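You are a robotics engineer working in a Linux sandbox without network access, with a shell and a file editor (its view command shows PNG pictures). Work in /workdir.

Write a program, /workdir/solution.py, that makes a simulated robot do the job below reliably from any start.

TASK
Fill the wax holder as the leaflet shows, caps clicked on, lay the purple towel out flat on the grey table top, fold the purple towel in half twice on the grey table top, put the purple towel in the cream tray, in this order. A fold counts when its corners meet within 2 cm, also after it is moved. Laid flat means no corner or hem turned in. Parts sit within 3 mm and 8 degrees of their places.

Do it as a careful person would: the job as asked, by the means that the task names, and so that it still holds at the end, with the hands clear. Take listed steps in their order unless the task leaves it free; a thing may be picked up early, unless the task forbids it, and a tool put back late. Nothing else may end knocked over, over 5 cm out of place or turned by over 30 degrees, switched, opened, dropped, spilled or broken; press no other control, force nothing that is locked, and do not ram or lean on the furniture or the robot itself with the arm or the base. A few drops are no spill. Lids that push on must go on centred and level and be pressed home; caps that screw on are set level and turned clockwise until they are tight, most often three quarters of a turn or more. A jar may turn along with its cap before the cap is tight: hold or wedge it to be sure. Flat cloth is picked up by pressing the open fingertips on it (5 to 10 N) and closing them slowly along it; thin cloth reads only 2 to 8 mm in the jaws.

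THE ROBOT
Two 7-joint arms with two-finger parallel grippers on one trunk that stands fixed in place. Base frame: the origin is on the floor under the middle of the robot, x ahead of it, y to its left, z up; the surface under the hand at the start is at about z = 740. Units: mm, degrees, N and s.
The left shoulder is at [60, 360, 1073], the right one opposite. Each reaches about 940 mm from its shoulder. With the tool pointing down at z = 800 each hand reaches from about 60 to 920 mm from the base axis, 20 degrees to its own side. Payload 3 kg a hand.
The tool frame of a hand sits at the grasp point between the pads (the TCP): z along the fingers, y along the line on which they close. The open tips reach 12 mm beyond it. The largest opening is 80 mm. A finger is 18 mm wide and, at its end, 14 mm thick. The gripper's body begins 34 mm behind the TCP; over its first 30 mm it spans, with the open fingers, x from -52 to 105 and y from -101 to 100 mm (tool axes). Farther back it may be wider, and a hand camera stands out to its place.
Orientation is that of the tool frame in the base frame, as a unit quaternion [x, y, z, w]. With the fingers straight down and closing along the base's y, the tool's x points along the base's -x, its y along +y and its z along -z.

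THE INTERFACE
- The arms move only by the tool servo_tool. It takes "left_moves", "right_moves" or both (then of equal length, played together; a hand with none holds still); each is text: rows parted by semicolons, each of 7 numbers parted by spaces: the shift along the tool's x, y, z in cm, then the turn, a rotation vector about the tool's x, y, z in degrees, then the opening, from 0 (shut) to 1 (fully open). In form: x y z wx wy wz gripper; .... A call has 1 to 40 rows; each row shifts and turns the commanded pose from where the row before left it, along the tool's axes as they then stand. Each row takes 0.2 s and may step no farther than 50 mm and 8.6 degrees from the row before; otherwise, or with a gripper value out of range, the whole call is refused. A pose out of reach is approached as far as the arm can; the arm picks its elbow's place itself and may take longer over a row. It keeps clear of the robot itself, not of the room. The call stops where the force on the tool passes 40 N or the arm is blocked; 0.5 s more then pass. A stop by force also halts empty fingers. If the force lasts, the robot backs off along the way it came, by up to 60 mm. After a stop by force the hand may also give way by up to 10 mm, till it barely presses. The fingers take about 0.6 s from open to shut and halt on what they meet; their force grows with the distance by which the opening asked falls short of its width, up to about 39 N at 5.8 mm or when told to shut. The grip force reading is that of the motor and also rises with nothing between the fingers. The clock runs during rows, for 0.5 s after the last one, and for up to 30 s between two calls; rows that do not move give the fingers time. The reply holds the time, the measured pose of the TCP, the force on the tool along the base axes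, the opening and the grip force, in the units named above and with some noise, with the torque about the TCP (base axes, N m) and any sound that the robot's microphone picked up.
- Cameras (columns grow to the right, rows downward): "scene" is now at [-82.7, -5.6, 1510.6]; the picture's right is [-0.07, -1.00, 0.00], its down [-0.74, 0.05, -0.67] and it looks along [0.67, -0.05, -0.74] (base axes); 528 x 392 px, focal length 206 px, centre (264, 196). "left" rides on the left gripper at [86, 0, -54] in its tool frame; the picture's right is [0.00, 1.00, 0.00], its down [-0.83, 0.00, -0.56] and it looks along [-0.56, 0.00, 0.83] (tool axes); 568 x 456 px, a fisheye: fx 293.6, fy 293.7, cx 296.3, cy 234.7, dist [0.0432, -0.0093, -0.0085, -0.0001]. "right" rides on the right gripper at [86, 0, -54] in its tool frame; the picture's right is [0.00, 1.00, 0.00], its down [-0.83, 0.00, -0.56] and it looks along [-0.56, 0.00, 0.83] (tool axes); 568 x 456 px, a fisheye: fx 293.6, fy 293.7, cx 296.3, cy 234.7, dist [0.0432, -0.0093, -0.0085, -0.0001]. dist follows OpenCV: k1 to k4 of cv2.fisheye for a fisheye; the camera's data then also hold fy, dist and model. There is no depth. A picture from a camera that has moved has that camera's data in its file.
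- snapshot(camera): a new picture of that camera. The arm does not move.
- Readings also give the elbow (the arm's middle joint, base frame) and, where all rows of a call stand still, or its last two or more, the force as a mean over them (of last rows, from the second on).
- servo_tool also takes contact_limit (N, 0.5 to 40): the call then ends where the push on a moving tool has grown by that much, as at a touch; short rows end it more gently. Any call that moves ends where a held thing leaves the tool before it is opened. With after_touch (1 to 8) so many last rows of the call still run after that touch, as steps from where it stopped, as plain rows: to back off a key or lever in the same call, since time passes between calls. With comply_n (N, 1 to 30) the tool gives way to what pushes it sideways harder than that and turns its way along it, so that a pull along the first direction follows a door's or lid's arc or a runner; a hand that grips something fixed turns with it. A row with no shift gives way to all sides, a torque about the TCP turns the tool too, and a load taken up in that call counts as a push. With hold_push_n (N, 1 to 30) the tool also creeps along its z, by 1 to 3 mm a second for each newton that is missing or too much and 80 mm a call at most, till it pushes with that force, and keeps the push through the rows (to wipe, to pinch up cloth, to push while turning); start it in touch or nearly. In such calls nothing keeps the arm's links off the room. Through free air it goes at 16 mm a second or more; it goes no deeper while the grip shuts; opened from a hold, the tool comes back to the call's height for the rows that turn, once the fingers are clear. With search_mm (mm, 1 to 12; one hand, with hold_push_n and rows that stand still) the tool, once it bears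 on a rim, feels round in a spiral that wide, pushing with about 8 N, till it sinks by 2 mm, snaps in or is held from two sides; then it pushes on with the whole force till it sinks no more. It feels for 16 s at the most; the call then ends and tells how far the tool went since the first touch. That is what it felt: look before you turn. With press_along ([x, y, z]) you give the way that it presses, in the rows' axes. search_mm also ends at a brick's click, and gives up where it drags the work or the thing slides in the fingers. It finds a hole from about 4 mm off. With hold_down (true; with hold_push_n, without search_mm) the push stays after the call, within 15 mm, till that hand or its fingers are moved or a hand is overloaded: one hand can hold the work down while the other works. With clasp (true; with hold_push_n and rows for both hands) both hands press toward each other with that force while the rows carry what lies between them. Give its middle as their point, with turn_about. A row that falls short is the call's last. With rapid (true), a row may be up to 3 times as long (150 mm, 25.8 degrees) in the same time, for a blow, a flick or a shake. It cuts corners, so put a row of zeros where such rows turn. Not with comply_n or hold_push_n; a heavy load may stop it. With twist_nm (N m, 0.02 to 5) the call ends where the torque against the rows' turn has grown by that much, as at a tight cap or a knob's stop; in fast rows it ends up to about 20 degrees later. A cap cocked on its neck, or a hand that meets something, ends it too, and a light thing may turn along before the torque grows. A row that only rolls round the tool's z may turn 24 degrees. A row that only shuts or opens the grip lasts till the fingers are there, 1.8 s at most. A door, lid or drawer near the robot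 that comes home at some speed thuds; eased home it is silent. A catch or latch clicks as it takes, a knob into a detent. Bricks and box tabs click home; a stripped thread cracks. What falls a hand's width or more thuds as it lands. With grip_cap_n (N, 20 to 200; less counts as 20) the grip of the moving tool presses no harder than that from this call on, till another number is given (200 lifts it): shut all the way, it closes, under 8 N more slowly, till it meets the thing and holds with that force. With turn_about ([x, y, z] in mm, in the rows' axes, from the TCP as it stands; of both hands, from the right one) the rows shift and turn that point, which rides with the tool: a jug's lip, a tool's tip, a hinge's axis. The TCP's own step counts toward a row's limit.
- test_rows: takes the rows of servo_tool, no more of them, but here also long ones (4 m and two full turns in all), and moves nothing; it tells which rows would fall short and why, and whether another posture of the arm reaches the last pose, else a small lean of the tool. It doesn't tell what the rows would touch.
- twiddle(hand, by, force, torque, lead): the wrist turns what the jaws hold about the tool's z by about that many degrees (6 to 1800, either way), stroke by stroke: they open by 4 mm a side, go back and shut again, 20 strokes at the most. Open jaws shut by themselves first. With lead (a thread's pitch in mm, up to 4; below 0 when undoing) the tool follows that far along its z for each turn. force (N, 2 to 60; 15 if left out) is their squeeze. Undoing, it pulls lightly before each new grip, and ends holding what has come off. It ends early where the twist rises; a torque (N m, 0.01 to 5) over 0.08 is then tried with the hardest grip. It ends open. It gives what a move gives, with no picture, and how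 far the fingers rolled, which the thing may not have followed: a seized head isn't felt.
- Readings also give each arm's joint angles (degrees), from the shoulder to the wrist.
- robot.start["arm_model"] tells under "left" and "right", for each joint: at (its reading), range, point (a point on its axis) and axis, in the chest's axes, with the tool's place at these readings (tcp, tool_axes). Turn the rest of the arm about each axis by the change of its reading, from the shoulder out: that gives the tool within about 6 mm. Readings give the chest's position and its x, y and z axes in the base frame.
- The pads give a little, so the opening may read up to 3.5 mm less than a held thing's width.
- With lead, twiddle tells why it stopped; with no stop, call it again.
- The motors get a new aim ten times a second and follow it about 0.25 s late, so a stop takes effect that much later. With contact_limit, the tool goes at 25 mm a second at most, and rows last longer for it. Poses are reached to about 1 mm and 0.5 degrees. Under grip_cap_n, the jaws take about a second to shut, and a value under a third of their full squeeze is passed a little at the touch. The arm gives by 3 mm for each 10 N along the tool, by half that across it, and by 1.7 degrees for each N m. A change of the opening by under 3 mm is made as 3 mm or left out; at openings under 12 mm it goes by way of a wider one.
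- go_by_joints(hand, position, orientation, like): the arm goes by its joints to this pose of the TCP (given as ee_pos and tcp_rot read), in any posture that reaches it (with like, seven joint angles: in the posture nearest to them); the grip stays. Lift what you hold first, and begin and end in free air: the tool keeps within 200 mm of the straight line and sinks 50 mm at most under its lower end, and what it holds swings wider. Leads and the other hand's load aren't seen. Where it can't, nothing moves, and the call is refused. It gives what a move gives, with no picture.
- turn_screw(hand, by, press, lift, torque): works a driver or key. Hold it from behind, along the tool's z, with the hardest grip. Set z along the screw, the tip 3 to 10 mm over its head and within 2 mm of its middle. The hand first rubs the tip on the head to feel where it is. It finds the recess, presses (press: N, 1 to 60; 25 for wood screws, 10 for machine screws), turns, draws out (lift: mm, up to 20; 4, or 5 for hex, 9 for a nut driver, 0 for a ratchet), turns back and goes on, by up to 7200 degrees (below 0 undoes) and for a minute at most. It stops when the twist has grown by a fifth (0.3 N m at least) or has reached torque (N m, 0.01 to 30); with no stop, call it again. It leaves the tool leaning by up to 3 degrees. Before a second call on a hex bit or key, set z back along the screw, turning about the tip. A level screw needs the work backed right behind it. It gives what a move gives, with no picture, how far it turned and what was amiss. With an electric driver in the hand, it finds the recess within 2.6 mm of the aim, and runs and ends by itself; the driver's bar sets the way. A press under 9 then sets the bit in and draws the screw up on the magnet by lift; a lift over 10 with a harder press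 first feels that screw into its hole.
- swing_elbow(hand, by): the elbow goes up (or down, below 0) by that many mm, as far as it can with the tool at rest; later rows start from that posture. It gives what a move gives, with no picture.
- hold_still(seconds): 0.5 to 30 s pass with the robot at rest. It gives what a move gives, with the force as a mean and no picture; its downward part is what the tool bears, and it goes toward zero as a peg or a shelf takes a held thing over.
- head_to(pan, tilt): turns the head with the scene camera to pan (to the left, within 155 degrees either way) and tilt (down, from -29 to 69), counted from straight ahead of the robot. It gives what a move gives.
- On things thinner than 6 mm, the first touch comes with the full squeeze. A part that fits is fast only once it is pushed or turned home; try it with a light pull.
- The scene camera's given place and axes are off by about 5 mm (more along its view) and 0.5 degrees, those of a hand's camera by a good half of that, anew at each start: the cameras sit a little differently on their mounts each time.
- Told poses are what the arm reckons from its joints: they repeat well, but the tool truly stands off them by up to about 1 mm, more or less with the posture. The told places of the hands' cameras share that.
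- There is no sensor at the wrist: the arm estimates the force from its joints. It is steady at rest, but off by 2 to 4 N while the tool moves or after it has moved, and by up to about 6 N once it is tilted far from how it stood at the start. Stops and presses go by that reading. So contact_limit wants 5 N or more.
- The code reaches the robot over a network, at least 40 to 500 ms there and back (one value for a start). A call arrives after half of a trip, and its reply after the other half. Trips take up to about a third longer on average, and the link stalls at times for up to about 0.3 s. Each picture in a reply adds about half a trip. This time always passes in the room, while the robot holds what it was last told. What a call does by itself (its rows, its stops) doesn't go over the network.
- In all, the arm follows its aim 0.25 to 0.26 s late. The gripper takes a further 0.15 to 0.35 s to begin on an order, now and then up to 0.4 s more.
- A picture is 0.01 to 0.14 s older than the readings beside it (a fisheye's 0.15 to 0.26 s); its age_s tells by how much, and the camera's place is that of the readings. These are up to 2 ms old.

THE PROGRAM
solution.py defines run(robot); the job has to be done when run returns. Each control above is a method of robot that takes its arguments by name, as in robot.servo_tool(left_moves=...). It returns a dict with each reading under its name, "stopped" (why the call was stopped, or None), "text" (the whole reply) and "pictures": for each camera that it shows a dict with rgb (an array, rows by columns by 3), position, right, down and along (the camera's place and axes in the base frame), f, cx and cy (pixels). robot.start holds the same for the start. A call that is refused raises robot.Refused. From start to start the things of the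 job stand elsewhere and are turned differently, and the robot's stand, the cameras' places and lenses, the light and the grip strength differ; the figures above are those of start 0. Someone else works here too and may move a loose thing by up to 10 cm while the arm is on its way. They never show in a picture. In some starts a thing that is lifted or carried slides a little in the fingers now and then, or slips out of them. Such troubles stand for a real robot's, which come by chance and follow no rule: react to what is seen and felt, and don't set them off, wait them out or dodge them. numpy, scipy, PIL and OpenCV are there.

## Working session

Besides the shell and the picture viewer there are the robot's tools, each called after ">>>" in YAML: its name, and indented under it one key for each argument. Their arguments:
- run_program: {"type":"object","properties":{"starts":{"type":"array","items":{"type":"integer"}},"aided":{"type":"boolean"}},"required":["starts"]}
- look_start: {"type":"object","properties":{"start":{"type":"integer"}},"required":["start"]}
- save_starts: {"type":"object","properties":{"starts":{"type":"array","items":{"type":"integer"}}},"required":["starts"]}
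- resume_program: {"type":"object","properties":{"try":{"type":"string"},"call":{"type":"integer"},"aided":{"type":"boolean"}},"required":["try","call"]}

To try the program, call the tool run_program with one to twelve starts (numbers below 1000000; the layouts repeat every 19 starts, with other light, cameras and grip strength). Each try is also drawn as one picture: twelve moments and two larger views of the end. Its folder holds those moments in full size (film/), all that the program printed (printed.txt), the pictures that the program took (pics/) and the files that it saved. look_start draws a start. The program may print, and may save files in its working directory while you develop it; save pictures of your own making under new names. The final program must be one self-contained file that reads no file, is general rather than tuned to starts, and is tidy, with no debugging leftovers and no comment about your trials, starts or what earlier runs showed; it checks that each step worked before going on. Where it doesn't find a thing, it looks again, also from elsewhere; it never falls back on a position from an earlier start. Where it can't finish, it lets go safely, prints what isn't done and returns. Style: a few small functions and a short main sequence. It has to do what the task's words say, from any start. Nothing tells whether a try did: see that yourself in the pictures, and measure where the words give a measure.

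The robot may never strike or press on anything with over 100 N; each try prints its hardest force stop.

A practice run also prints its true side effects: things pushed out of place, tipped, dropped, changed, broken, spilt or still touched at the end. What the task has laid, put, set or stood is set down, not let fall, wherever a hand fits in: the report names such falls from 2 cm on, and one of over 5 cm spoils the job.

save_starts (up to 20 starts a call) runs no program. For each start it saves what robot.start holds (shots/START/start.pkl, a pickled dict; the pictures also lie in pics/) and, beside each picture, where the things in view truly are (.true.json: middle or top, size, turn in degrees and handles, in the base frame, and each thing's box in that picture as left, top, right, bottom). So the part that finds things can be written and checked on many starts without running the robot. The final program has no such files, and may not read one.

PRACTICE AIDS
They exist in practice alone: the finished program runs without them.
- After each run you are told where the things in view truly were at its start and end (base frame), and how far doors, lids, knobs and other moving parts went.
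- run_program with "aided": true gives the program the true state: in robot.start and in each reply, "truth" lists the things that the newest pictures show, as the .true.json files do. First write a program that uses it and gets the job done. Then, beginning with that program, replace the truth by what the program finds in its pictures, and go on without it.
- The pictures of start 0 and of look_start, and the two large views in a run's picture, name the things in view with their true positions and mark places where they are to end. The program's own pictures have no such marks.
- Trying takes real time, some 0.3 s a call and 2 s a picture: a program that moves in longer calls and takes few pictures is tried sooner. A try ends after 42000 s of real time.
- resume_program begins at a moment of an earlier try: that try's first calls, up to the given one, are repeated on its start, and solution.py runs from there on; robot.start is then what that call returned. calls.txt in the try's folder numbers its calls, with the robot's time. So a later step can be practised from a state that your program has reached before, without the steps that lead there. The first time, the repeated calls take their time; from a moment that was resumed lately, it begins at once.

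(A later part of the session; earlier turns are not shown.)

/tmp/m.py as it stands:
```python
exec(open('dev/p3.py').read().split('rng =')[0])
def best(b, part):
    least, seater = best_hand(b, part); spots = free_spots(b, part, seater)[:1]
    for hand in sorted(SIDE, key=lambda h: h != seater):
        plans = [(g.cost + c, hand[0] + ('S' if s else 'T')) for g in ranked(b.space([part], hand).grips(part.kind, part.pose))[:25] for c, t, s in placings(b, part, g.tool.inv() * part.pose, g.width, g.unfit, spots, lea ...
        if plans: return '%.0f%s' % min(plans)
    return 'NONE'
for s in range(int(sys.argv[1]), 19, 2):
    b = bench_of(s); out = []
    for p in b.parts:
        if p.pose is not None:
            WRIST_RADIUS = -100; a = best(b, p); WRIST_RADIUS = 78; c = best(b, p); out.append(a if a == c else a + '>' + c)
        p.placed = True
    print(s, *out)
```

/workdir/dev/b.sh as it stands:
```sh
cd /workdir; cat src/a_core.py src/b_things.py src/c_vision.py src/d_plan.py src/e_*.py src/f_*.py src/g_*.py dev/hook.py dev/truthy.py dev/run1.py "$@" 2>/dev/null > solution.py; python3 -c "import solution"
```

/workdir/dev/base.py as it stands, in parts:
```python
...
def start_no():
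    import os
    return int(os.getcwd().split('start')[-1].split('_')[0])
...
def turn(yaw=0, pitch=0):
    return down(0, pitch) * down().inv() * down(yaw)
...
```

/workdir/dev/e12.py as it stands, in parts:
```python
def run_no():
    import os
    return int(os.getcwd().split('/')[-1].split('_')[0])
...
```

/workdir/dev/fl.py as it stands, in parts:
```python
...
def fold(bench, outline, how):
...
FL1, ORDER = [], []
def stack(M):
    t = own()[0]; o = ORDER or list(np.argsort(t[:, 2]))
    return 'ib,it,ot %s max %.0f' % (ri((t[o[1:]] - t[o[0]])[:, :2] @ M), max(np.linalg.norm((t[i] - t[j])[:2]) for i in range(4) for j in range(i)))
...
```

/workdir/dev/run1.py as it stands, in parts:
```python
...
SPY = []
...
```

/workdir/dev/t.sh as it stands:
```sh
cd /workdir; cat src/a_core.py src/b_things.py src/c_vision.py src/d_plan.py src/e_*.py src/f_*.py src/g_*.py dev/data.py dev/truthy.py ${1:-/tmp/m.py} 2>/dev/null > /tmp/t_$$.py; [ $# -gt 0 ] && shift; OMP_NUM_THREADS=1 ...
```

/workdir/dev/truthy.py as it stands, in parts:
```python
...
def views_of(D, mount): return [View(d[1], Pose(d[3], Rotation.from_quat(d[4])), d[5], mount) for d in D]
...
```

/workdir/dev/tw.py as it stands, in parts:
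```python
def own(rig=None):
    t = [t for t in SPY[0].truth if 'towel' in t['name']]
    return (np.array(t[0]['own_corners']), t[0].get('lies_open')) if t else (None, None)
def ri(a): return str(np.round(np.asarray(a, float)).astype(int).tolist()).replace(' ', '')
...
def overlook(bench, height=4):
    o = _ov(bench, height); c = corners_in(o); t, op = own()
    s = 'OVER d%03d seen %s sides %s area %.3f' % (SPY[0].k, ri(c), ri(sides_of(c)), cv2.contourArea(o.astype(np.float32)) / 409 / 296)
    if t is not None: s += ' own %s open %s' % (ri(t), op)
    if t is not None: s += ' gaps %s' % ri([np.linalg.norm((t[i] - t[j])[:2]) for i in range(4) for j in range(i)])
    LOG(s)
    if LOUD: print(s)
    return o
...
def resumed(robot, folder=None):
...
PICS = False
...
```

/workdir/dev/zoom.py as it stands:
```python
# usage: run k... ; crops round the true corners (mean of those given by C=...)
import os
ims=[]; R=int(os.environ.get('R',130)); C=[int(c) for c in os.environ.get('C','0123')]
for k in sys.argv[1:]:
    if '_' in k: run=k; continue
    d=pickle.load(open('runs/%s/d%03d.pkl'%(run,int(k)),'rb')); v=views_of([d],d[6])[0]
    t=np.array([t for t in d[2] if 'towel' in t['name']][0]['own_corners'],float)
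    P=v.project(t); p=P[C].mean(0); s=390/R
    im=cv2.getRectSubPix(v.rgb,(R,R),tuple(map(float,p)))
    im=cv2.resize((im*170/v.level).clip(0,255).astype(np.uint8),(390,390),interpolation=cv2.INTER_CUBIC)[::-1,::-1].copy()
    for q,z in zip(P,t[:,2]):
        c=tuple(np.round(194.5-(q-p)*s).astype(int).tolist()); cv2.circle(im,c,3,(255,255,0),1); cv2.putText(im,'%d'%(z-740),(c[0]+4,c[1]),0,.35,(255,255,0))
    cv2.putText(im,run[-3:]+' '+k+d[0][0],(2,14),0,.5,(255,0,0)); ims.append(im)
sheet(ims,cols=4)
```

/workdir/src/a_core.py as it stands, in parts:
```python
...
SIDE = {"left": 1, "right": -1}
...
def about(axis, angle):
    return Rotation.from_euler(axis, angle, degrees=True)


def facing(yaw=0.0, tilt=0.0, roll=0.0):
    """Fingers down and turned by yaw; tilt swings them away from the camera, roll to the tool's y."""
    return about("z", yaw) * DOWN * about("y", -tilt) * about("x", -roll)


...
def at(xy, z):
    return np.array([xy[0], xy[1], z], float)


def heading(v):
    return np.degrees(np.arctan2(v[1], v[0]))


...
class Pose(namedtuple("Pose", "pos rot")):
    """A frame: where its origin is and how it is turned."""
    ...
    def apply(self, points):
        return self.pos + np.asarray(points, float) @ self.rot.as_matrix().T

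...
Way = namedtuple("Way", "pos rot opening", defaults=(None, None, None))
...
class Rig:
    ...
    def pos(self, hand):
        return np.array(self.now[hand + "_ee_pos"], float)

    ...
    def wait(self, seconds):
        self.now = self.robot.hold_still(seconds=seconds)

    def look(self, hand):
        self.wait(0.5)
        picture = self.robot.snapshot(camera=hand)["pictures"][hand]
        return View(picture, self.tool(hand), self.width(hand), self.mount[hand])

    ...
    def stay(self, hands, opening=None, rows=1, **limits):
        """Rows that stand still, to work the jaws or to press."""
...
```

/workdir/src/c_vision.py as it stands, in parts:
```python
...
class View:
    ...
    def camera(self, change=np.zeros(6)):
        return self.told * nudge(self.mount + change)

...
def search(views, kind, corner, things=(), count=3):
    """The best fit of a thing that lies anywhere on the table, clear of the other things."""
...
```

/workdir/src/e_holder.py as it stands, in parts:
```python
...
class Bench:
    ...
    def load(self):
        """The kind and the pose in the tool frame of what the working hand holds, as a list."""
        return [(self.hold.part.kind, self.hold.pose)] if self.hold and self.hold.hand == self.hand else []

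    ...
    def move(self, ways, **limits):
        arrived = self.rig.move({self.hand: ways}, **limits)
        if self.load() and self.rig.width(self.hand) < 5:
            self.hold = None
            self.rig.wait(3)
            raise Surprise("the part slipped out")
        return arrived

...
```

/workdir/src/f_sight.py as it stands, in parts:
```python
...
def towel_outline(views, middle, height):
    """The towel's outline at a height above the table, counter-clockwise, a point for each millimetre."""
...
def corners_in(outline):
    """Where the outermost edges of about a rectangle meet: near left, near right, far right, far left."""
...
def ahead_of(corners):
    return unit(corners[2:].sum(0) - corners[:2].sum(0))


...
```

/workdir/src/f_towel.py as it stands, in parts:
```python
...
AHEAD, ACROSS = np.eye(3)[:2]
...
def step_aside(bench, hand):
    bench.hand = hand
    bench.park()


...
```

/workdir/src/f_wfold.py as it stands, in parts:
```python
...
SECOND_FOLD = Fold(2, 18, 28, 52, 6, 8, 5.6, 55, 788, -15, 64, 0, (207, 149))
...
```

View /workdir/dev/a.png

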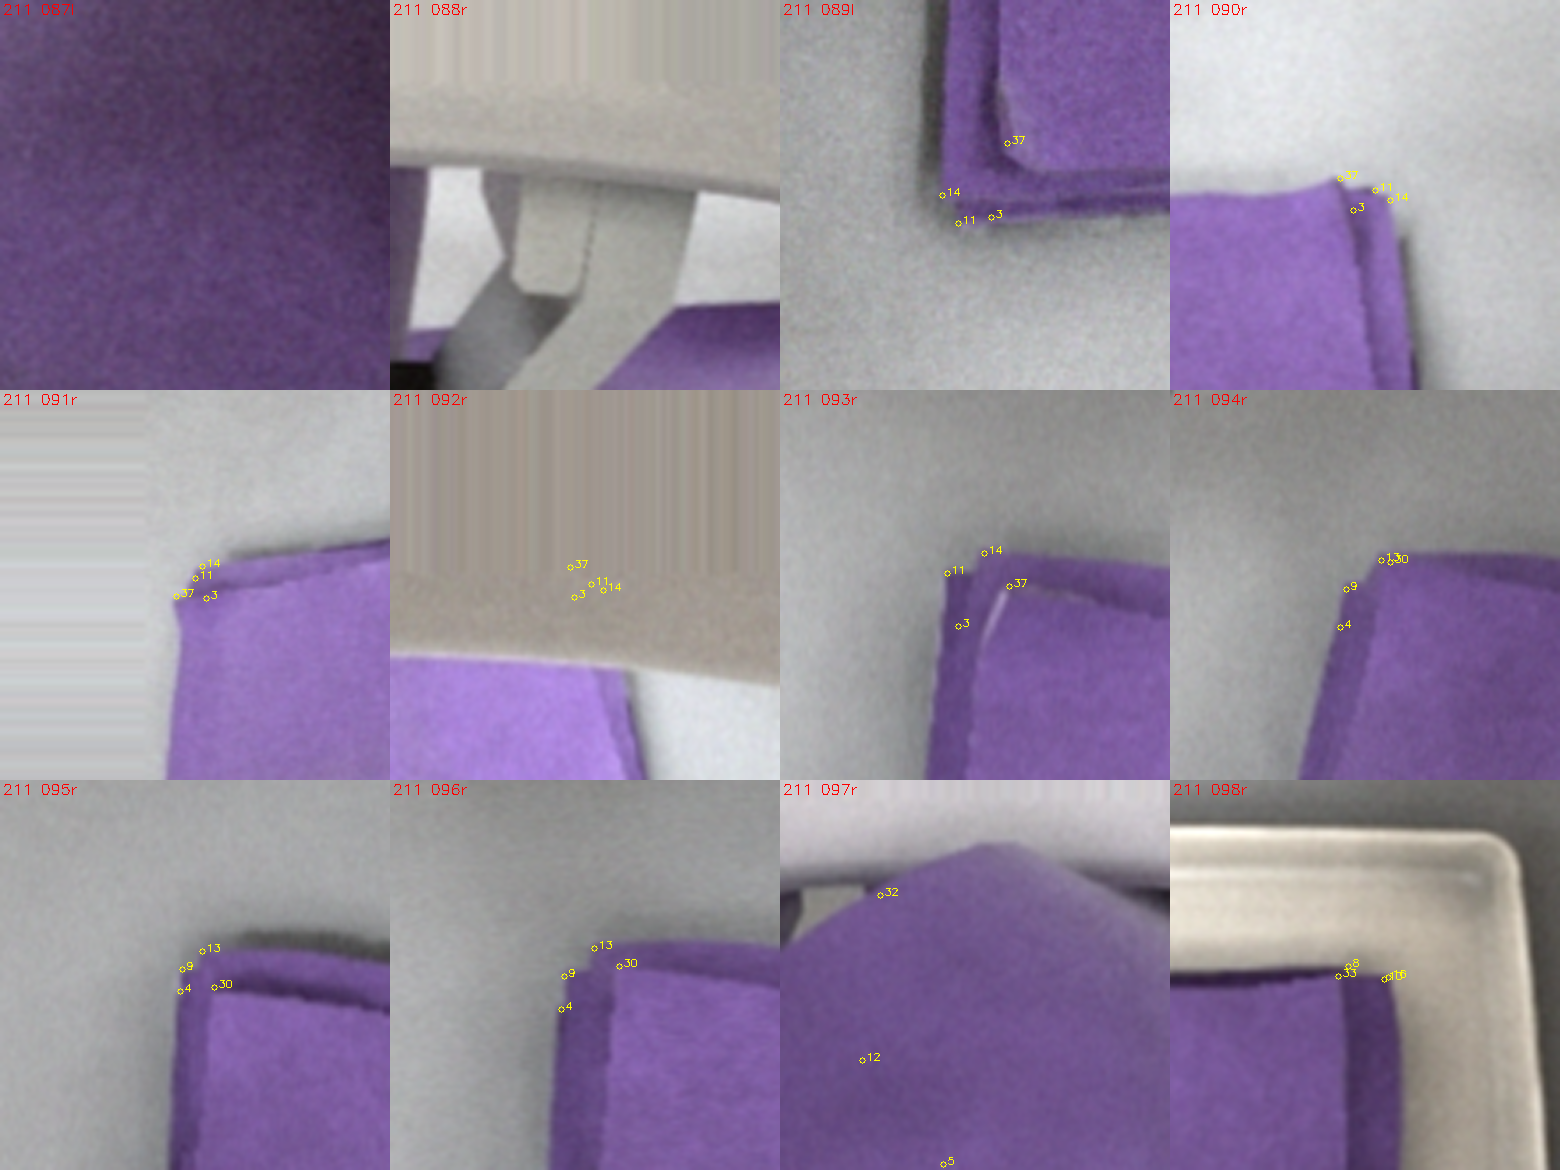

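```bash
cd /workdir; cat > dev/x11.py <<'EOF'
def zs(tag, bench):
    bench.rig.look('left'); t = own()[0]; print(tag, stack(np.eye(2)), 'z', ri(t[ORDER, 2] - 740), 'd%03d' % SPY[0].k)
def run(robot):
    bench = resumed(robot); bench.towel = np.array([565, 0.]); rig = bench.rig
    how = {75: SECOND_FOLD, 76: SECOND_FOLD._replace(inset=55), 77: SECOND_FOLD._replace(inside=29, opening=74, short=84)}[run_no()]
    try: outline = fold(bench, overlook(bench, 10), how)
    except Surprise as e: print(repr(e)); return
    zs('after', bench); c = corners_in(outline); a = ahead_of(c); turn = about('z', heading(a)); rot = turn * facing(-90)
    step_aside(bench, 'right')
    P = lambda x, y, z: at(c[3], 752 + z) + turn.apply([x, y, 0])
    for z in (24, 16):
        rig.move({'left': [Way(P(-70, -14, 60), rot, 0), Way(P(-60, -14, z)), Way(P(15, -14, z)), Way(P(15, -14, 100))]}, step=8)
        zs('skim %d' % z, bench)
    rig.move({'left': [Way(P(-60, -12, 50), rot, 0), Way(P(-50, -12, 26)), Way(P(-14, -12, 22)), Way(P(-14, -12, 12))]}, step=8)
    rig.stay(['left'], rows=25, hold_push_n=8); print('pressed at', rig.pos('left'))
    rig.move({'left': [Way(P(-14, -12, 100))]}, step=10)
    zs('press', bench)
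    rig.wait(10); zs('wait', bench)
EOF
sh dev/b.sh dev/tw.py dev/fl.py dev/x11.py
```

```text
(no output)
```

>>> resume_program:
  try: "049_start171"
  call: 517
  aided: true

```text
start 171: the program ran to its end; ended at 1049 s after 48 calls; force stops 0; side effects: none; picture: runs/075_start171/film.png
truly, at the start (base frame, mm): wooden holder middle [481.0, 319.0, 757.0], turned -90.0 degrees; yellow wax cartridge middle [759.0, 122.0, 800.0], turned 152.0 degrees; pink wax cartridge middle [592.0, 348.0, 800.0], turned -95.0 degrees; green oil bottle middle [751.0, 357.0, 788.0], turned -103.0 degrees; blue talc shaker middle [667.0, 192.0, 780.0], turned 85.0 degrees; cartridge cap middle [614.0, 282.0, 753.0], turned -4.0 degrees; cartridge cap middle [600.0, 142.0, 753.0], turned -19.0 degrees; talc cap middle [625.0, 460.0, 748.0], turned -159.0 degrees; purple towel middle [575.0, -109.0, 766.0], its own corners [[517.0, -181.0, 743.0], [609.0, -105.0, 742.0], [653.0, 21.0, 756.0], [438.0, -98.0, 744.0]], 27% lying open; grey table top top [760.0, -50.0, 740.0], turned -90.0 degrees; cream tray inside top [565.0, -385.0, 744.0], turned -90.0 degrees; cream tray middle [565.0, -385.0, 754.0], turned -90.0 degrees; waxing leaflet middle [933.0, 91.0, 873.0], turned -82.0 degrees
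truly, at the end (base frame, mm): wooden holder middle [481.0, 319.0, 757.0], turned -90.0 degrees; yellow wax cartridge middle [514.0, 355.0, 806.0], turned 90.0 degrees; pink wax cartridge middle [514.0, 283.0, 806.0], turned -90.0 degrees; green oil bottle middle [454.0, 354.0, 794.0], turned -59.0 degrees; blue talc shaker middle [456.0, 282.0, 786.0], turned -179.0 degrees; cartridge cap middle [514.0, 355.0, 859.0], turned 90.0 degrees; cartridge cap middle [514.0, 283.0, 859.0], turned -90.0 degrees; talc cap middle [456.0, 282.0, 825.0], turned -33.0 degrees; purple towel middle [646.0, 13.0, 751.0], its own corners [[747.0, 86.0, 749.0], [751.0, 82.0, 754.0], [738.0, 85.0, 764.0], [739.0, 91.0, 743.0]], 27% lying open; grey table top top [760.0, -50.0, 740.0], turned -90.0 degrees; cream tray inside top [565.0, -385.0, 744.0], turned -90.0 degrees; waxing leaflet middle [933.0, 91.0, 873.0], turned -82.0 degrees; cream tray middle [565.0, -385.0, 754.0], turned -90.0 degrees
 is_folded True [206,144,210,155] 0.250
F2 w[7.3, 14.3] pre far[11,0] near[10,5] | L254 seen[12,3] mid[9,-2] end[-50,-28] moved[1,0] | ib,it,ot [[8,-2],[14,-3],[-1,-6]] max 15
after ib,it,ot [[8,-2],[14,-3],[-1,-6]] max 15 z [3,9,14,23] d009
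skim 24 ib,it,ot [[8,-2],[14,-3],[0,-6]] max 14 z [3,9,14,22] d010
skim 16 ib,it,ot [[8,-5],[13,-9],[-1,-5]] max 16 z [3,9,14,25] d011
pressed at [661.7  90.6 765.7]
press ib,it,ot [[8,-5],[12,-9],[-1,-6]] max 15 z [3,9,14,24] d012
wait ib,it,ot [[8,-5],[12,-9],[-1,-6]] max 15 z [3,9,14,24] d013
```

```bash
cd /workdir; cat > dev/x11.py <<'EOF'
def zs(tag, bench):
    bench.rig.look('left'); t = own()[0]; print(tag, stack(np.eye(2)), 'z', ri(t[ORDER, 2] - 740), 'd%03d' % SPY[0].k)
def run(robot):
    bench = resumed(robot); bench.towel = np.array([565 if start_no() == 171 else 435, 0.]); rig = bench.rig
    how = SECOND_FOLD
    try: outline = fold(bench, overlook(bench, 10), how)
    except Surprise as e: print(repr(e)); return
    zs('after', bench); c = corners_in(outline); a = ahead_of(c); turn = about('z', heading(a)); rot = turn * facing(-90)
    step_aside(bench, 'right')
    P = lambda x, y, z: at(c[3], 752 + z) + turn.apply([x, y, 0])
    rig.move({'left': [Way(P(-70, -16, 50), rot, 0), Way(P(-60, -16, 26)), Way(P(-20, -16, 22)), Way(P(-20, -16, 12))]}, step=8)
    rig.stay(['left'], rows=5, hold_push_n=8); print('pressed at', rig.pos('left'))
    rig.move({'left': [Way(P(-20, -16, 100))]}, step=10)
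    zs('press', bench)
    rig.move({'left': [Way(P(-70, -16, 50), rot, 0), Way(P(-60, -16, 26)), Way(P(-20, -16, 22)), Way(P(-20, -16, 12))]}, step=8)
    rig.stay(['left'], rows=5, hold_push_n=15); rig.wait(20)
    rig.move({'left': [Way(P(-20, -16, 100))]}, step=10)
    zs('long press', bench)
EOF
sh dev/b.sh dev/tw.py dev/fl.py dev/x11.py
```

```text
(no output)
```

>>> resume_program:
  try: "074_start211"
  call: 465
  aided: true

```text
start 211: the program ran to its end; ended at 911 s after 44 calls; force stops 0; side effects: none; picture: runs/076_start211/film.png
truly, at the start (base frame, mm): wooden holder middle [316.0, 310.0, 757.0], turned -102.0 degrees; yellow wax cartridge middle [580.0, 12.0, 800.0], turned -19.0 degrees; pink wax cartridge middle [520.0, 346.0, 800.0], turned 45.0 degrees; green oil bottle middle [302.0, 458.0, 788.0], turned 22.0 degrees; blue talc shaker middle [502.0, 137.0, 780.0], turned 127.0 degrees; cartridge cap middle [447.0, 420.0, 753.0], turned -33.0 degrees; cartridge cap middle [296.0, 116.0, 753.0], turned -75.0 degrees; talc cap middle [617.0, 130.0, 748.0], turned -87.0 degrees; purple towel middle [391.0, -99.0, 769.0], its own corners [[330.0, -164.0, 743.0], [423.0, -90.0, 743.0], [477.0, 33.0, 752.0], [260.0, -73.0, 750.0]], 26% lying open; grey table top top [560.0, -50.0, 740.0], turned -90.0 degrees; cream tray inside top [365.0, -385.0, 744.0], turned -90.0 degrees; waxing leaflet middle [789.0, 75.0, 873.0], turned -94.0 degrees; cream tray middle [365.0, -385.0, 754.0], turned -90.0 degrees
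truly, at the end (base frame, mm): wooden holder middle [316.0, 311.0, 757.0], turned -102.0 degrees; yellow wax cartridge middle [356.0, 340.0, 806.0], turned -102.0 degrees; pink wax cartridge middle [340.0, 268.0, 806.0], turned 78.0 degrees; green oil bottle middle [297.0, 352.0, 794.0], turned 1.0 degrees; blue talc shaker middle [283.0, 282.0, 786.0], turned 24.0 degrees; cartridge cap middle [340.0, 268.0, 859.0], turned -102.0 degrees; cartridge cap middle [356.0, 340.0, 859.0], turned 78.0 degrees; talc cap middle [283.0, 282.0, 825.0], turned -85.0 degrees; purple towel middle [463.0, -2.0, 752.0], its own corners [[518.0, 101.0, 743.0], [522.0, 94.0, 770.0], [537.0, 100.0, 752.0], [527.0, 105.0, 749.0]], 27% lying open; grey table top top [560.0, -50.0, 740.0], turned -90.0 degrees; cream tray inside top [365.0, -385.0, 744.0], turned -90.0 degrees; waxing leaflet middle [789.0, 75.0, 873.0], turned -94.0 degrees; cream tray middle [365.0, -385.0, 754.0], turned -90.0 degrees
 is_folded True [207,142,209,156] 0.243
F2 w[7.8, 13.1] pre far[12,-1] near[10,12] | L253 seen[19,2] mid[8,-1] end[-44,-31] moved[0,0] | ib,it,ot [[9,3],[18,-2],[-1,-9]] max 21
after ib,it,ot [[9,3],[18,-1],[-1,-9]] max 21 z [3,9,12,34] d009
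pressed at [513.9  88.3 765. ]
press ib,it,ot [[8,3],[18,-1],[2,-7]] max 18 z [3,9,12,30] d010
long press ib,it,ot [[9,4],[19,-1],[4,-7]] max 19 z [3,9,12,30] d011
```

```bash
cd /workdir; cat > dev/x11.py <<'EOF'
def zs(tag, bench):
    bench.rig.look('left'); t = own()[0]; print(tag, stack(np.eye(2)), 'z', ri(t[ORDER, 2] - 740), 'd%03d' % SPY[0].k)
def hem_poses(corners, ahead, offset, inset, z, lean):
    turn = about("z", heading(ahead))
    return {hand: Pose(at(corner, z) + turn.apply([offset[0], offset[1] - side * ins, 0]),
                       turn * about("y", -lean) * facing(-90 * side))
            for (hand, side), corner, ins in zip(SIDE.items(), corners, inset)}
def run(robot):
    global PICS; PICS = 2
    bench = resumed(robot); bench.towel = np.array([565 if start_no() == 171 else 435, 0.]); rig = bench.rig
    how = {77: SECOND_FOLD._replace(inset=(52, 24)), 78: SECOND_FOLD._replace(inset=(28, 28), inside=28, opening=72, short=82)}[run_no()]
    try: outline = fold(bench, overlook(bench, 10), how)
    except Surprise as e: print(repr(e)); return
    zs('after', bench); c = corners_in(outline); a = ahead_of(c); turn = about('z', heading(a)); rot = turn * facing(-90)
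    P = lambda x, y, z: at(c[3], 752 + z) + turn.apply([x, y, 0])
    rig.move({'left': [Way(P(-70, -16, 50), rot, 0), Way(P(-60, -16, 26)), Way(P(-20, -16, 22)), Way(P(-20, -16, 12))], 'right': [Way(rig.pos('right') - 150 * ACROSS)] * 4}, step=12)
    rig.stay(['left'], rows=5, hold_push_n=8); print('pressed at', rig.pos('left'))
    rig.move({'left': [Way(P(-20, -16, 100))]}, step=10)
    zs('press', bench)
EOF
sh dev/b.sh dev/tw.py dev/fl.py dev/x11.py
```

```text
(no output)
```

>>> resume_program:
  try: "074_start211"
  call: 465
  aided: true

```text
start 211: the program ran to its end; ended at 882 s after 52 calls; force stops 0; side effects: none; picture: runs/077_start211/film.png
truly, at the start (base frame, mm): wooden holder middle [316.0, 310.0, 757.0], turned -102.0 degrees; yellow wax cartridge middle [580.0, 12.0, 800.0], turned -19.0 degrees; pink wax cartridge middle [520.0, 346.0, 800.0], turned 45.0 degrees; green oil bottle middle [302.0, 458.0, 788.0], turned 22.0 degrees; blue talc shaker middle [502.0, 137.0, 780.0], turned 127.0 degrees; cartridge cap middle [447.0, 420.0, 753.0], turned -33.0 degrees; cartridge cap middle [296.0, 116.0, 753.0], turned -75.0 degrees; talc cap middle [617.0, 130.0, 748.0], turned -87.0 degrees; purple towel middle [391.0, -99.0, 769.0], its own corners [[330.0, -164.0, 743.0], [423.0, -90.0, 743.0], [477.0, 33.0, 752.0], [260.0, -73.0, 750.0]], 26% lying open; grey table top top [560.0, -50.0, 740.0], turned -90.0 degrees; cream tray inside top [365.0, -385.0, 744.0], turned -90.0 degrees; waxing leaflet middle [789.0, 75.0, 873.0], turned -94.0 degrees; cream tray middle [365.0, -385.0, 754.0], turned -90.0 degrees
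truly, at the end (base frame, mm): wooden holder middle [316.0, 311.0, 757.0], turned -102.0 degrees; yellow wax cartridge middle [356.0, 340.0, 806.0], turned -102.0 degrees; pink wax cartridge middle [340.0, 268.0, 806.0], turned 78.0 degrees; green oil bottle middle [297.0, 352.0, 794.0], turned 1.0 degrees; blue talc shaker middle [283.0, 282.0, 786.0], turned 24.0 degrees; cartridge cap middle [340.0, 268.0, 859.0], turned -102.0 degrees; cartridge cap middle [356.0, 340.0, 859.0], turned 78.0 degrees; talc cap middle [283.0, 282.0, 825.0], turned -85.0 degrees; purple towel middle [462.0, -5.0, 752.0], its own corners [[517.0, 100.0, 743.0], [523.0, 86.0, 769.0], [537.0, 95.0, 754.0], [528.0, 104.0, 751.0]], 27% lying open; grey table top top [560.0, -50.0, 740.0], turned -90.0 degrees; cream tray inside top [365.0, -385.0, 744.0], turned -90.0 degrees; waxing leaflet middle [789.0, 75.0, 873.0], turned -94.0 degrees; cream tray middle [365.0, -385.0, 754.0], turned -90.0 degrees
 is_folded True [206,141,207,158] 0.245
F2 w[6.3, 6.6] pre far[12,-1] near[10,12] | L249 seen[22,0] mid[11,-1] end[-38,-57] moved[0,0] | ib,it,ot [[11,3],[21,-5],[5,-15]] max 22
after ib,it,ot [[11,3],[21,-5],[5,-15]] max 22 z [3,11,14,30] d017
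pressed at [515.   79.6 764.3]
press ib,it,ot [[11,4],[20,-5],[6,-14]] max 21 z [3,11,14,29] d018
```

>>> resume_program:
  try: "074_start211"
  call: 465
  aided: true

```text
start 211: the program ran to its end; ended at 882 s after 52 calls; force stops 0; side effects: none; picture: runs/078_start211/film.png
truly, at the start (base frame, mm): wooden holder middle [316.0, 310.0, 757.0], turned -102.0 degrees; yellow wax cartridge middle [580.0, 12.0, 800.0], turned -19.0 degrees; pink wax cartridge middle [520.0, 346.0, 800.0], turned 45.0 degrees; green oil bottle middle [302.0, 458.0, 788.0], turned 22.0 degrees; blue talc shaker middle [502.0, 137.0, 780.0], turned 127.0 degrees; cartridge cap middle [447.0, 420.0, 753.0], turned -33.0 degrees; cartridge cap middle [296.0, 116.0, 753.0], turned -75.0 degrees; talc cap middle [617.0, 130.0, 748.0], turned -87.0 degrees; purple towel middle [391.0, -99.0, 769.0], its own corners [[330.0, -164.0, 743.0], [423.0, -90.0, 743.0], [477.0, 33.0, 752.0], [260.0, -73.0, 750.0]], 26% lying open; grey table top top [560.0, -50.0, 740.0], turned -90.0 degrees; cream tray inside top [365.0, -385.0, 744.0], turned -90.0 degrees; waxing leaflet middle [789.0, 75.0, 873.0], turned -94.0 degrees; cream tray middle [365.0, -385.0, 754.0], turned -90.0 degrees
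truly, at the end (base frame, mm): wooden holder middle [316.0, 311.0, 757.0], turned -102.0 degrees; yellow wax cartridge middle [356.0, 340.0, 806.0], turned -102.0 degrees; pink wax cartridge middle [340.0, 268.0, 806.0], turned 78.0 degrees; green oil bottle middle [297.0, 352.0, 794.0], turned 1.0 degrees; blue talc shaker middle [283.0, 282.0, 786.0], turned 24.0 degrees; cartridge cap middle [340.0, 268.0, 859.0], turned -102.0 degrees; cartridge cap middle [356.0, 340.0, 859.0], turned 78.0 degrees; talc cap middle [283.0, 282.0, 825.0], turned -85.0 degrees; purple towel middle [455.0, -3.0, 751.0], its own corners [[507.0, 104.0, 743.0], [507.0, 89.0, 770.0], [519.0, 102.0, 758.0], [516.0, 108.0, 751.0]], 27% lying open; grey table top top [560.0, -50.0, 740.0], turned -90.0 degrees; cream tray inside top [365.0, -385.0, 744.0], turned -90.0 degrees; waxing leaflet middle [789.0, 75.0, 873.0], turned -94.0 degrees; cream tray middle [365.0, -385.0, 754.0], turned -90.0 degrees
 is_folded True [204,139,208,153] 0.238
F2 w[8.7, 13.9] pre far[12,-2] near[11,11] | L233 seen[18,1] mid[9,-1] end[-63,-30] moved[0,0] | ib,it,ot [[9,3],[12,-3],[-5,-17]] max 25
after ib,it,ot [[9,4],[12,-2],[-4,-17]] max 25 z [3,12,19,34] d017
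pressed at [496.   83.6 763.5]
press ib,it,ot [[9,4],[12,-2],[0,-15]] max 21 z [3,11,18,30] d018
```

```bash
cd /workdir; R=260 C=12 sh dev/t.sh dev/zoom.py 077_start211 3 5 7 11 15 16 17 18 078_start211 5 11 17 18
```

```text
(no output)
```

View /workdir/dev/a.png

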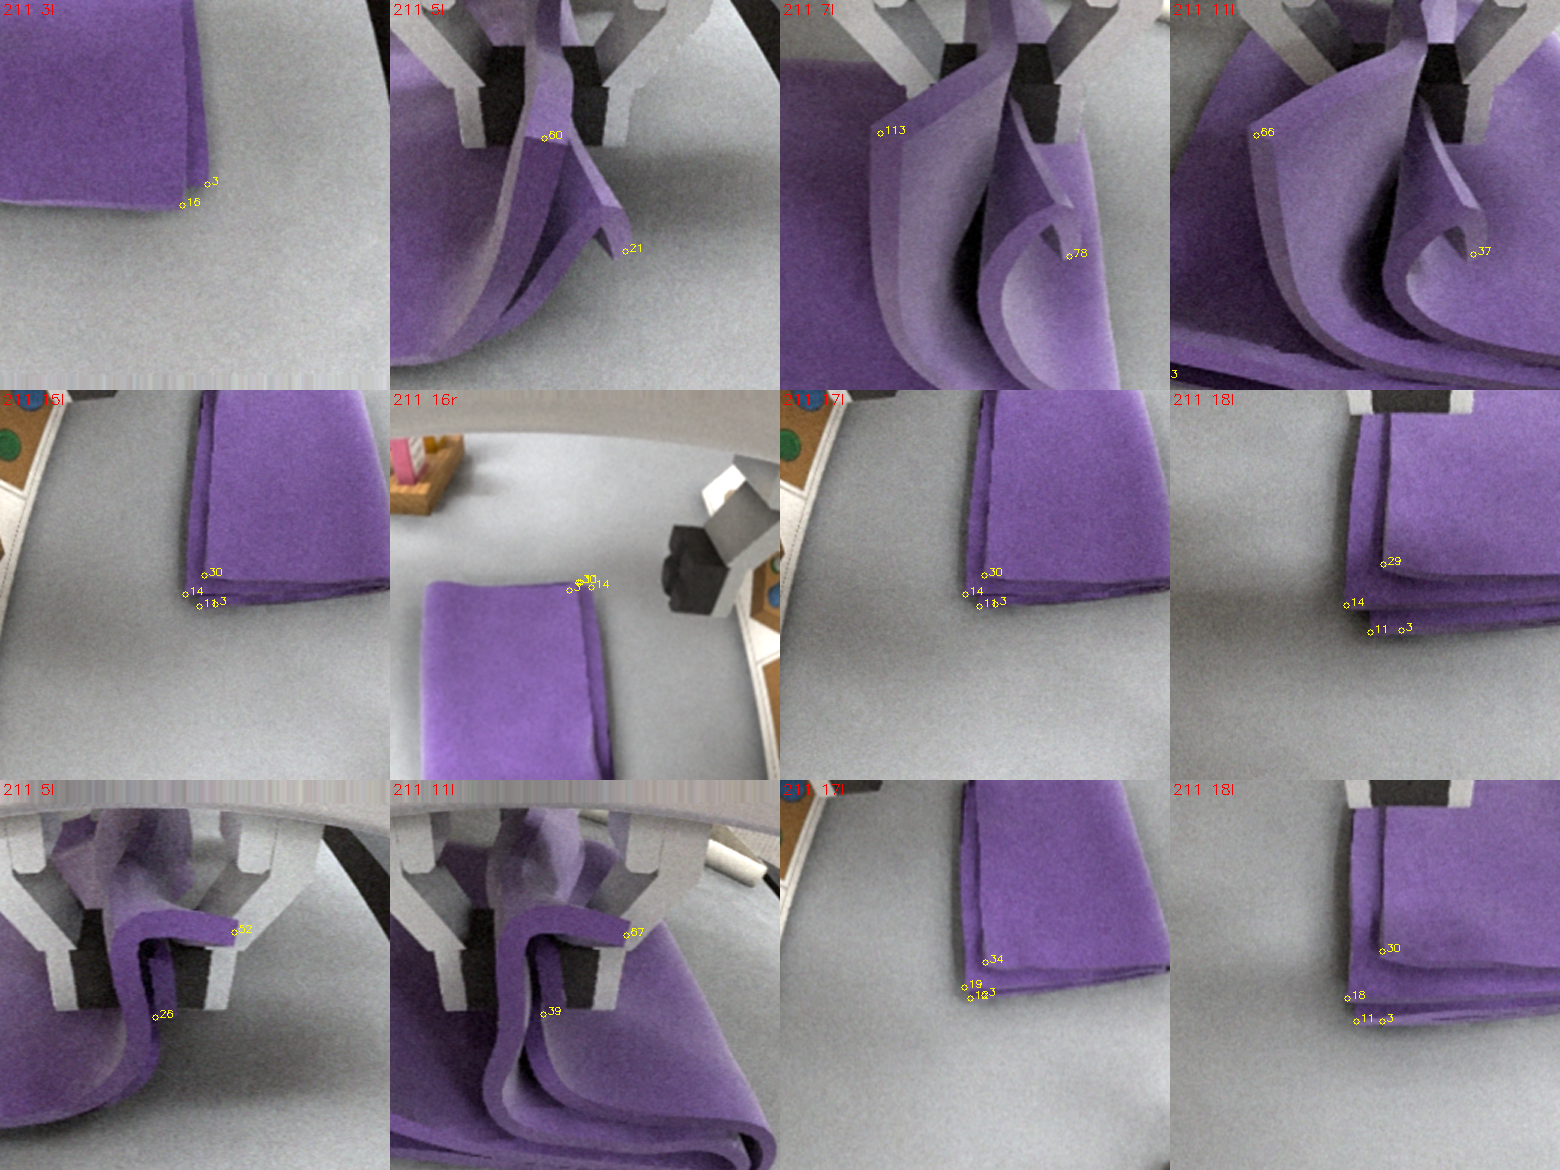

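```bash
cd /workdir; cat > /tmp/m.py <<'EOF'
import re
# mid-swing views: the two snapshots before REL in folds
for folder in sorted(glob.glob('runs/07[0-6]_*')):
    lines = open(folder + '/log.txt').read().split('\n')
    k = 0; ks = []; 
    for i, l in enumerate(lines):
        if ' snapshot ' in l: k += 1
        if l.startswith('   # REL'): rel = int(re.search(r'd(\d+)', l).group(1))
        if re.match(r'   # F[12] ', l): ks.append((int(l[6]), rel))
    for layers, k in ks:
        if layers != 2: continue
        for kk in (k - 1, k):
            d = pickle.load(open(folder + '/d%03d.pkl' % kk, 'rb')); v = views_of([d], d[6])[0]
            t = np.array([t for t in d[2] if 'towel' in t['name']][0]['own_corners'], float)
            far = t[np.argsort(-t[:, 0])[:2]]; far = far[np.argsort(far[:, 2])]
            o = towel_outline([v], far[0, :2] - [100, 100], 10); c = corners_in(o)
            side = 1 if d[0] == 'left' else -1; cc = c[3] if side > 0 else c[2]
            prof = [o[abs(o[:, 1] - (cc[1] - side * s)) < 3, 0].max(initial=0) - far[0, 0] for s in range(5, 140, 15)]
            print(folder[5:], kk, d[0][0], 'cam', ri(v.camera().pos - far[0]), 'ib', ri(far[1] - far[0]), 'corner', ri(cc - far[0, :2]), ri(prof))
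EOF
sh dev/t.sh
```

```text
Traceback (most recent call last):
  File "/tmp/t_5288.py", line 1842, in <module>
    if re.match(r'   # F[12] ', l): ks.append((int(l[6]), rel))
                                                          ^^^
NameError: name 'rel' is not defined. Did you mean: 're'?
```

```bash
cd /workdir; sed -i "s/07\[0-6\]_/07[4-8]_/; s/l.startswith('   # REL')/'# REL' in l/" /tmp/m.py; sh dev/t.sh; grep -n "REL\|F2" runs/072*/log.txt | cut -c1-100
```

```text
074_start209 82 l cam [-109,60,143] ib [13,-1,9] corner [17,3] [17,17,16,16,16,16,16,17,16]
074_start209 83 r cam [-109,-263,144] ib [13,-1,9] corner [16,-208] [12,15,15,14,14,15,16,16,16]
074_start209 133 l cam [-113,60,142] ib [-1,-4,14] corner [6,7] [-2,8,4,5,8,9,10,10,11]
074_start209 134 r cam [-95,-262,143] ib [-1,-4,14] corner [13,-209] [10,12,12,10,10,10,10,8,8]
074_start209 182 l cam [-108,61,143] ib [11,-2,14] corner [18,4] [3,15,13,12,12,12,12,11,11]
074_start209 183 r cam [-111,-261,145] ib [11,-2,14] corner [9,-210] [6,9,10,10,10,11,11,11,12]
074_start211 87 l cam [-116,47,140] ib [9,0,19] corner [19,3] [19,12,13,14,16,17,20,21,20]
074_start211 88 r cam [-91,-269,146] ib [9,0,19] corner [25,-207] [22,23,23,22,21,20,20,19,17]
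074_start221 134 l cam [-257,87,96] ib [8,-22,2] corner [-78,17] [-90,-79,-68,-53,-43,-28,-17,-6,-4]
074_start221 135 r cam [-281,-240,83] ib [8,-22,2] corner [-119,-199] [-125,-114,-95,-80,-65,-50,-35,-22,-10]
074_start221 181 l cam [-141,81,133] ib [7,-6,1] corner [10,2] [3,8,8,6,6,2,-1,-2,-5]
074_start221 182 r cam [-161,-240,134] ib [7,-6,1] corner [-13,-210] [-18,-12,-13,-11,-9,-6,-3,-1,2]
075_start171 5 l cam [-119,55,139] ib [9,-2,9] corner [11,4] [5,12,13,14,14,16,16,17,16]
075_start171 6 r cam [-104,-265,145] ib [9,-2,9] corner [17,-211] [13,17,16,14,14,14,14,16,15]
076_start211 5 l cam [-117,48,139] ib [8,-1,19] corner [17,4] [-1,12,13,14,16,17,20,21,21]
076_start211 6 r cam [-90,-270,146] ib [8,-1,19] corner [25,-208] [22,23,23,22,21,20,20,19,17]
077_start211 13 l cam [-30,26,95] ib [11,0,18] corner [15,5] [15,14,15,16,16,19,20,-36,-36]
077_start211 14 r cam [-16,-277,102] ib [11,0,18] corner [27,-208] [24,24,24,23,23,22,22,20,-63]
078_start211 13 l cam [-55,51,94] ib [9,1,18] corner [14,8] [-3,17,14,17,19,20,23,25,26]
078_start211 14 r cam [-27,-272,102] ib [9,1,18] corner [33,-207] [30,30,30,29,27,26,25,24,21]
37:   # REL d006 [('[612,74,788]', 7.5), ('[612,-82,788]', 8.1)]
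48:   # F2 w[7.8, 12.0] pre far[11,0] near[10,5] | L254 seen[12,3] mid[10,-3] end[-50,-29] moved[1,0
```

```bash
cd /workdir; for d in runs/06[2-9]* runs/07[0-2]*; do echo $d; grep -E "^(F2|SCOOP|TRAY)" $d/printed.txt | sed 's/pre.*| ib/ib/'; done; grep -n "hold_push_n': 9" runs/074_start209/log.txt | cut -c1-150 | head -20; cat dev/att.py
```

```text
runs/062_start183
runs/063_start183
runs/064_start183
runs/065_start171
F2 w[7.8, 14.3] ib,it,ot [[8,-3],[22,2],[7,1]] max 22
runs/066_start171
F2 w[7.8, 8.3] ib,it,ot [[8,-2],[22,3],[6,1]] max 22
runs/067_start171
F2 w[7.3, 14.3] ib,it,ot [[8,-2],[24,1],[8,1]] max 24
runs/068_start171
F2 w[7.8, 14.0] ib,it,ot [[8,-2],[16,4],[2,1]] max 17
runs/069_start171
F2 w[7.5, 14.0] ib,it,ot [[8,-2],[14,1],[-3,0]] max 17
runs/070_start171
F2 w[7.5, 14.6] ib,it,ot [[9,-2],[0,5],[-14,2]] max 23
runs/071_start171
F2 w[7.8, 12.0] ib,it,ot [[9,-3],[15,4],[2,-1]] max 16
runs/072_start171
F2 w[7.8, 12.0] ib,it,ot [[8,-2],[8,-1],[-4,-7]] max 13
SCOOP True w 16.4 z 760.7 ib,it,ot [[0,19],[1,21],[8,0]] max 22
TRAY ib,it,ot [[10,-1],[11,-3],[4,-8]] max 11
711:435 servo_tool {'hold_push_n': 9} | r n4 [634.7,55.8,761.4] F[-0.7,-0.6,8.9] w80.0/0.0 j[24,58,18,78,-28,54,52] t740.9 []
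712:436 servo_tool {'hold_push_n': 9} | r n16 [634.1,27.3,762.9] F[-0.1,0.8,9.3] w13.4/44.2 j[26,57,14,76,-30,62,54] t744.9 []
733:452 servo_tool {'hold_push_n': 9} | r n4 [635.4,-8.3,760.1] F[-2.0,-2.0,9.0] w79.7/0.1 j[18,52,17,88,-26,50,59] t767.3 []
734:453 servo_tool {'hold_push_n': 9} | r n16 [630.1,-36.5,761.7] F[-0.1,0.2,10.1] w12.8/44.1 j[21,51,14,88,-28,57,60] t771.2 []
755:469 servo_tool {'hold_push_n': 9} | r n4 [632.8,-69.2,760.0] F[1.2,-0.3,7.3] w79.9/0.1 j[12,47,17,98,-27,45,60] t793.4 []
756:470 servo_tool {'hold_push_n': 9} | r n16 [624.5,-97.4,761.7] F[0.9,2.6,8.6] w12.6/43.9 j[15,46,14,97,-29,53,61] t798.1 []
1122:721 servo_tool {'hold_push_n': 9} | r n4 [616.2,54.1,760.9] F[-2.5,0.1,9.3] w79.7/0.0 j[31,53,8,84,-18,50,49] t1246.2 []
1123:722 servo_tool {'hold_push_n': 9} | r n16 [615.5,24.8,764.3] F[-0.2,1.7,9.3] w11.5/43.6 j[34,53,5,83,-21,56,50] t1250.2 []
1144:738 servo_tool {'hold_push_n': 9} | r n4 [627.4,-10.8,760.0] F[-2.8,-1.7,9.0] w79.9/0.0 j[27,49,6,91,-14,47,57] t1272.2 []
1145:739 servo_tool {'hold_push_n': 9} | r n16 [620.3,-37.1,762.8] F[2.0,0.6,9.0] w12.4/41.0 j[30,49,3,90,-17,54,59] t1276.1 []
1166:755 servo_tool {'hold_push_n': 9} | r n4 [619.7,-75.3,760.2] F[-1.0,-1.1,9.6] w79.9/0.0 j[24,44,4,101,-12,42,62] t1298.1 []
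1167:756 servo_tool {'hold_push_n': 9} | r n16 [607.3,-100.7,763.0] F[1.9,0.0,10.0] w12.4/41.2 j[26,43,2,101,-15,50,63] t1302.0 []
1512:993 servo_tool {'hold_push_n': 9} | r n4 [639.4,58.8,760.3] F[-2.2,-1.1,9.5] w79.7/0.0 j[24,59,18,75,-27,56,52] t1720.8 []
1513:994 servo_tool {'hold_push_n': 9} | r n16 [639.2,29.3,761.3] F[0.8,2.1,8.5] w14.5/38.6 j[26,58,14,75,-29,62,53] t1724.6 []
import sys,re,glob,json,numpy as np
from collections import Counter
C=Counter()
for f in sys.argv[1:]:
    L=open(f+'/log.txt').read().split('\n'); over=[i for i,l in enumerate(L) if '# OVER' in l and ' own ' in l]
    for i,l in enumerate(L):
        if 'choose_corners' not in l or 'RAISED' in l: continue
        a=max(k for k in over if k<i); b=min([k for k in over if k>i],default=None)
        if b is None: continue
        own=np.array(json.loads(re.search(r'own (\S+)',L[a]).group(1)))
        ch=eval(l[l.index('[('):]); ids=[]
        for h,d,p,o,m in ch:
            D=np.linalg.norm(own[:,:2]-json.loads(p),axis=1); ids.append(''.join(str(k) for k in np.flatnonzero(D<22)) or 'x')
        txt=' '.join(L[i:b]); span=re.findall(r'# hang [\d.]+s ([\d.]+)',txt)
        ev='notaken' if 'take_corners RAISED' in txt else 'slip' if 'slipped' in txt else ''
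        kind='single' if len(ids)==1 else 'short' if sorted(ids) in (['0','1'],['2','3']) else 'long' if sorted(ids) in (['0','3'],['1','2'],['0','2'],['1','3']) else 'false'
        A=lambda k: float(re.search(r'area (\S+)',L[k]).group(1))
        w=re.findall(r'\{\} \| (.) n1 [^|]* w([\d.]+)/',txt)
        flat='lies_flat' in L[b+1] and 'True' in L[b+1]
        C[kind,ev,flat]+=1
        print(f[5:8],f[-3:],L[a][10:14],'%.2f'%A(a),kind,ids,[c[1] for c in ch],ev,[round(float(s)) for s in span],' '.join(x+y for x,y in w),'-> %.2f'%A(b),'FLAT' if flat else '', 'REACH' if re.search(r"servo_tool[^#]*?out of reach", ' # '.join(x for x in L[i:b] if 'test_rows' not in x)) else '')
print(sorted(C.items()))
```

```bash
cd /workdir; python3 dev/att.py runs/074_* | cut -c1-150; grep -n "RAISED" runs/074_start216/log.txt | cut -c1-120; grep -n "test_rows" runs/074_start216/log.txt | tail -40 | cut -c1-330 | awk 'NR%6==0'
```

```text
074 209 d057 0.25 short ['2', '3'] ['12', '14'] notaken [0] l4.3 r0.0 r0.0 r0.0 -> 0.51  
074 209 d063 0.51 false ['x', '2'] ['33', '7']  [267] r4.6 l4.1 -> 0.76  
074 209 d067 0.76 short ['1', '0'] ['10', '18']  [224] l4.2 r4.4 -> 1.00 FLAT 
074 209 d098 0.21 false ['0123', 'x'] ['17', '12']  [185] l4.6 r3.6 -> 0.35  
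074 209 d104 0.35 long ['0', '2'] ['12', '44']  [233] r4.3 l6.8 -> 0.56  
074 209 d110 0.56 long ['0', '2'] ['8', '14']  [285] r4.4 l4.3 -> 0.46  
074 209 d114 0.46 short ['3', '2'] ['9', '12']  [250] r4.3 l4.2 -> 1.01 FLAT 
074 209 d149 0.23 false ['x', 'x'] ['13', '9']  [190] l8.6 r9.5 -> 0.28  
074 209 d155 0.28 false ['013', 'x'] ['24', '37']  [175] l3.8 r6.7 -> 0.49  
074 209 d161 0.49 false ['x', '03'] ['17', '21']  [190] r4.1 l5.8 -> 0.59  
074 209 d167 0.59 short ['2', '3'] ['14', '12']  [239] l5.8 r4.2 -> 1.01 FLAT 
074 211 d060 0.24 short ['2', '3'] ['15', '8'] notaken [0] l3.2 r0.0 r0.0 r0.0 -> 0.47  
074 211 d066 0.47 long ['1', '2'] ['36', '22']  [283] l6.0 l6.0 r7.7 -> 0.47  
074 211 d072 0.47 short ['3', '2'] ['11', '13']  [241] r4.4 l5.4 -> 1.01 FLAT 
074 216 d066 0.25 short ['2', '3'] ['17', '15'] notaken [0] l4.2 -> 0.30  
074 216 d069 0.30 single ['2'] ['14']  [0] l6.5 -> 0.41  
074 216 d072 0.41 false ['x', 'x'] ['32', '38'] slip [0] l3.4 r7.2 -> 0.39  
074 216 d076 0.39 false ['x', '2'] ['27', '19']  [275] l4.2 r4.6 -> 0.76  
074 216 d082 0.76 short ['3', '2'] ['12', '11']  [240] r4.2 l4.2 -> 0.70  REACH
074 216 d086 0.70 false ['x', '3'] ['9', '11']  [284] r4.6 l4.2 -> 0.88  
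074 216 d090 0.88 short ['2', '3'] ['17', '7']  [238] l4.2 r4.2 -> 0.61  REACH
074 216 d096 0.61 short ['2', '3'] ['7', '6']  [237] l4.6 r12.9 -> 0.51  REACH
074 216 d102 0.51 long ['0', '3'] ['11', '5'] notaken [0] r4.6 -> 0.32  
074 216 d105 0.32 long ['2', '0'] ['14', '9']  [284] l4.2 r4.9 -> 0.36  
074 216 d111 0.36 false ['3', 'x'] ['8', '25'] notaken [0] l2.7 -> 0.37  
074 216 d114 0.37 false ['x', '3'] ['28', '15']  [269] r9.1 r9.1 l6.5 -> 0.38  
074 216 d120 0.38 false ['0', 'x'] ['12', '25'] notaken [0] r3.0 -> 0.34  
074 221 d074 0.25 short ['2', '3'] ['12', '12'] slip [0] l2.6 r2.2 -> 0.35  
074 221 d078 0.35 false ['x', '2'] ['19', '25']  [230] r7.0 l3.7 -> 0.36  
074 221 d084 0.36 false ['x', '2'] ['22', '15']  [232] r9.2 l3.1 -> 0.38  
074 221 d090 0.38 false ['x', 'x'] ['10', '43']  [190] r4.8 r4.8 l51.9 l9.2 -> 0.18  
074 221 d096 0.18 single ['2'] ['21']  [0] r3.1 -> 0.36  
074 221 d099 0.36 long ['1', '3'] ['12', '22'] notaken [0] r4.0 -> 0.53  
074 221 d103 0.53 false ['x', '1'] ['33', '18']  [283] r6.4 l6.2 -> 0.61  
074 221 d107 0.61 long ['2', '1'] ['12', '12']  [284] r4.4 l4.0 -> 0.72  
074 221 d113 0.72 short ['3', '2'] ['10', '8']  [191] r3.1 l2.4 -> 0.97  
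074 221 d119 0.80 short ['1', '0'] ['8', '8']  [247] l4.4 r4.4 -> 1.03 FLAT 
074 221 d139 0.51 false ['3', '12'] ['28', '5']  [244] l7.0 r2.0 -> 0.46  
074 221 d145 0.46 false ['1', '03'] ['9', '14']  [232] r3.3 l5.9 -> 0.45  
074 221 d151 0.45 false ['1', '03'] ['12', '20']  [246] r3.1 l7.0 -> 0.44  
074 221 d157 0.44 single ['1'] ['10']  [0] l6.2 -> 0.38  
074 221 d160 0.38 false ['x', '1'] ['27', '7']  [215] r4.8 l6.6 -> 0.45  
074 221 d166 0.45 short ['0', '1'] ['10', '14']  [245] r4.4 l4.4 -> 1.02 FLAT 
[(('false', '', False), 16), (('false', 'notaken', False), 2), (('false', 'slip', False), 1), (('long', '', False), 5), (('long', 'notaken', False), 2
169:   # put_down RAISED Surprise('the part slipped out')
535:   # take_corners RAISED Surprise("the towel's corner can't be taken")
632:   # hang RAISED Surprise('the towel slipped out')
945:   # take_corners RAISED Surprise("the towel's corner can't be taken")
1067:   # take_corners RAISED Surprise("the towel's corner can't be taken")
1173:   # take_corners RAISED Surprise("the towel's corner can't be taken")
1055:704 test_rows {} tNone ['right hand would fall short: row 3, 4, 5 (row 3: the arm would meet the other arm; short by 185.0 mm and 6.0 degrees; no clear posture reaches the last pose from here; it does with the tool turned by [-14.0, 5.0, -3.0] degrees about the base axes)']
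1061:710 test_rows {} tNone ['right hand would fall short: row 3, 4, 5 (row 3: the arm would meet the other arm; short by 159.0 mm and 5.0 degrees; another posture of the arm reaches the last pose)']
1089:729 test_rows {} tNone ['every row is in reach']
1158:781 test_rows {} tNone ['left hand would fall short: row 3, 4, 5 (row 3: the arm would meet the other arm; short by 169.0 mm and 6.0 degrees; no clear posture reaches the last pose from here)']
1164:787 test_rows {} tNone ['left hand would fall short: row 3, 4, 5 (row 3: the arm would meet the other arm; short by 160.0 mm and 6.0 degrees; no clear posture reaches the last pose from here; it does with the tool turned by [12.0, -27.0, -4.0] degrees about the base axes)']
1170:793 test_rows {} tNone ['left hand would fall short: row 3, 4, 5 (row 3: the arm would meet the other arm; short by 158.0 mm and 6.0 degrees; no clear posture reaches the last pose from here; it does with the tool turned by [-14.0, -2.0, -5.0] degrees about the base axes)']
```

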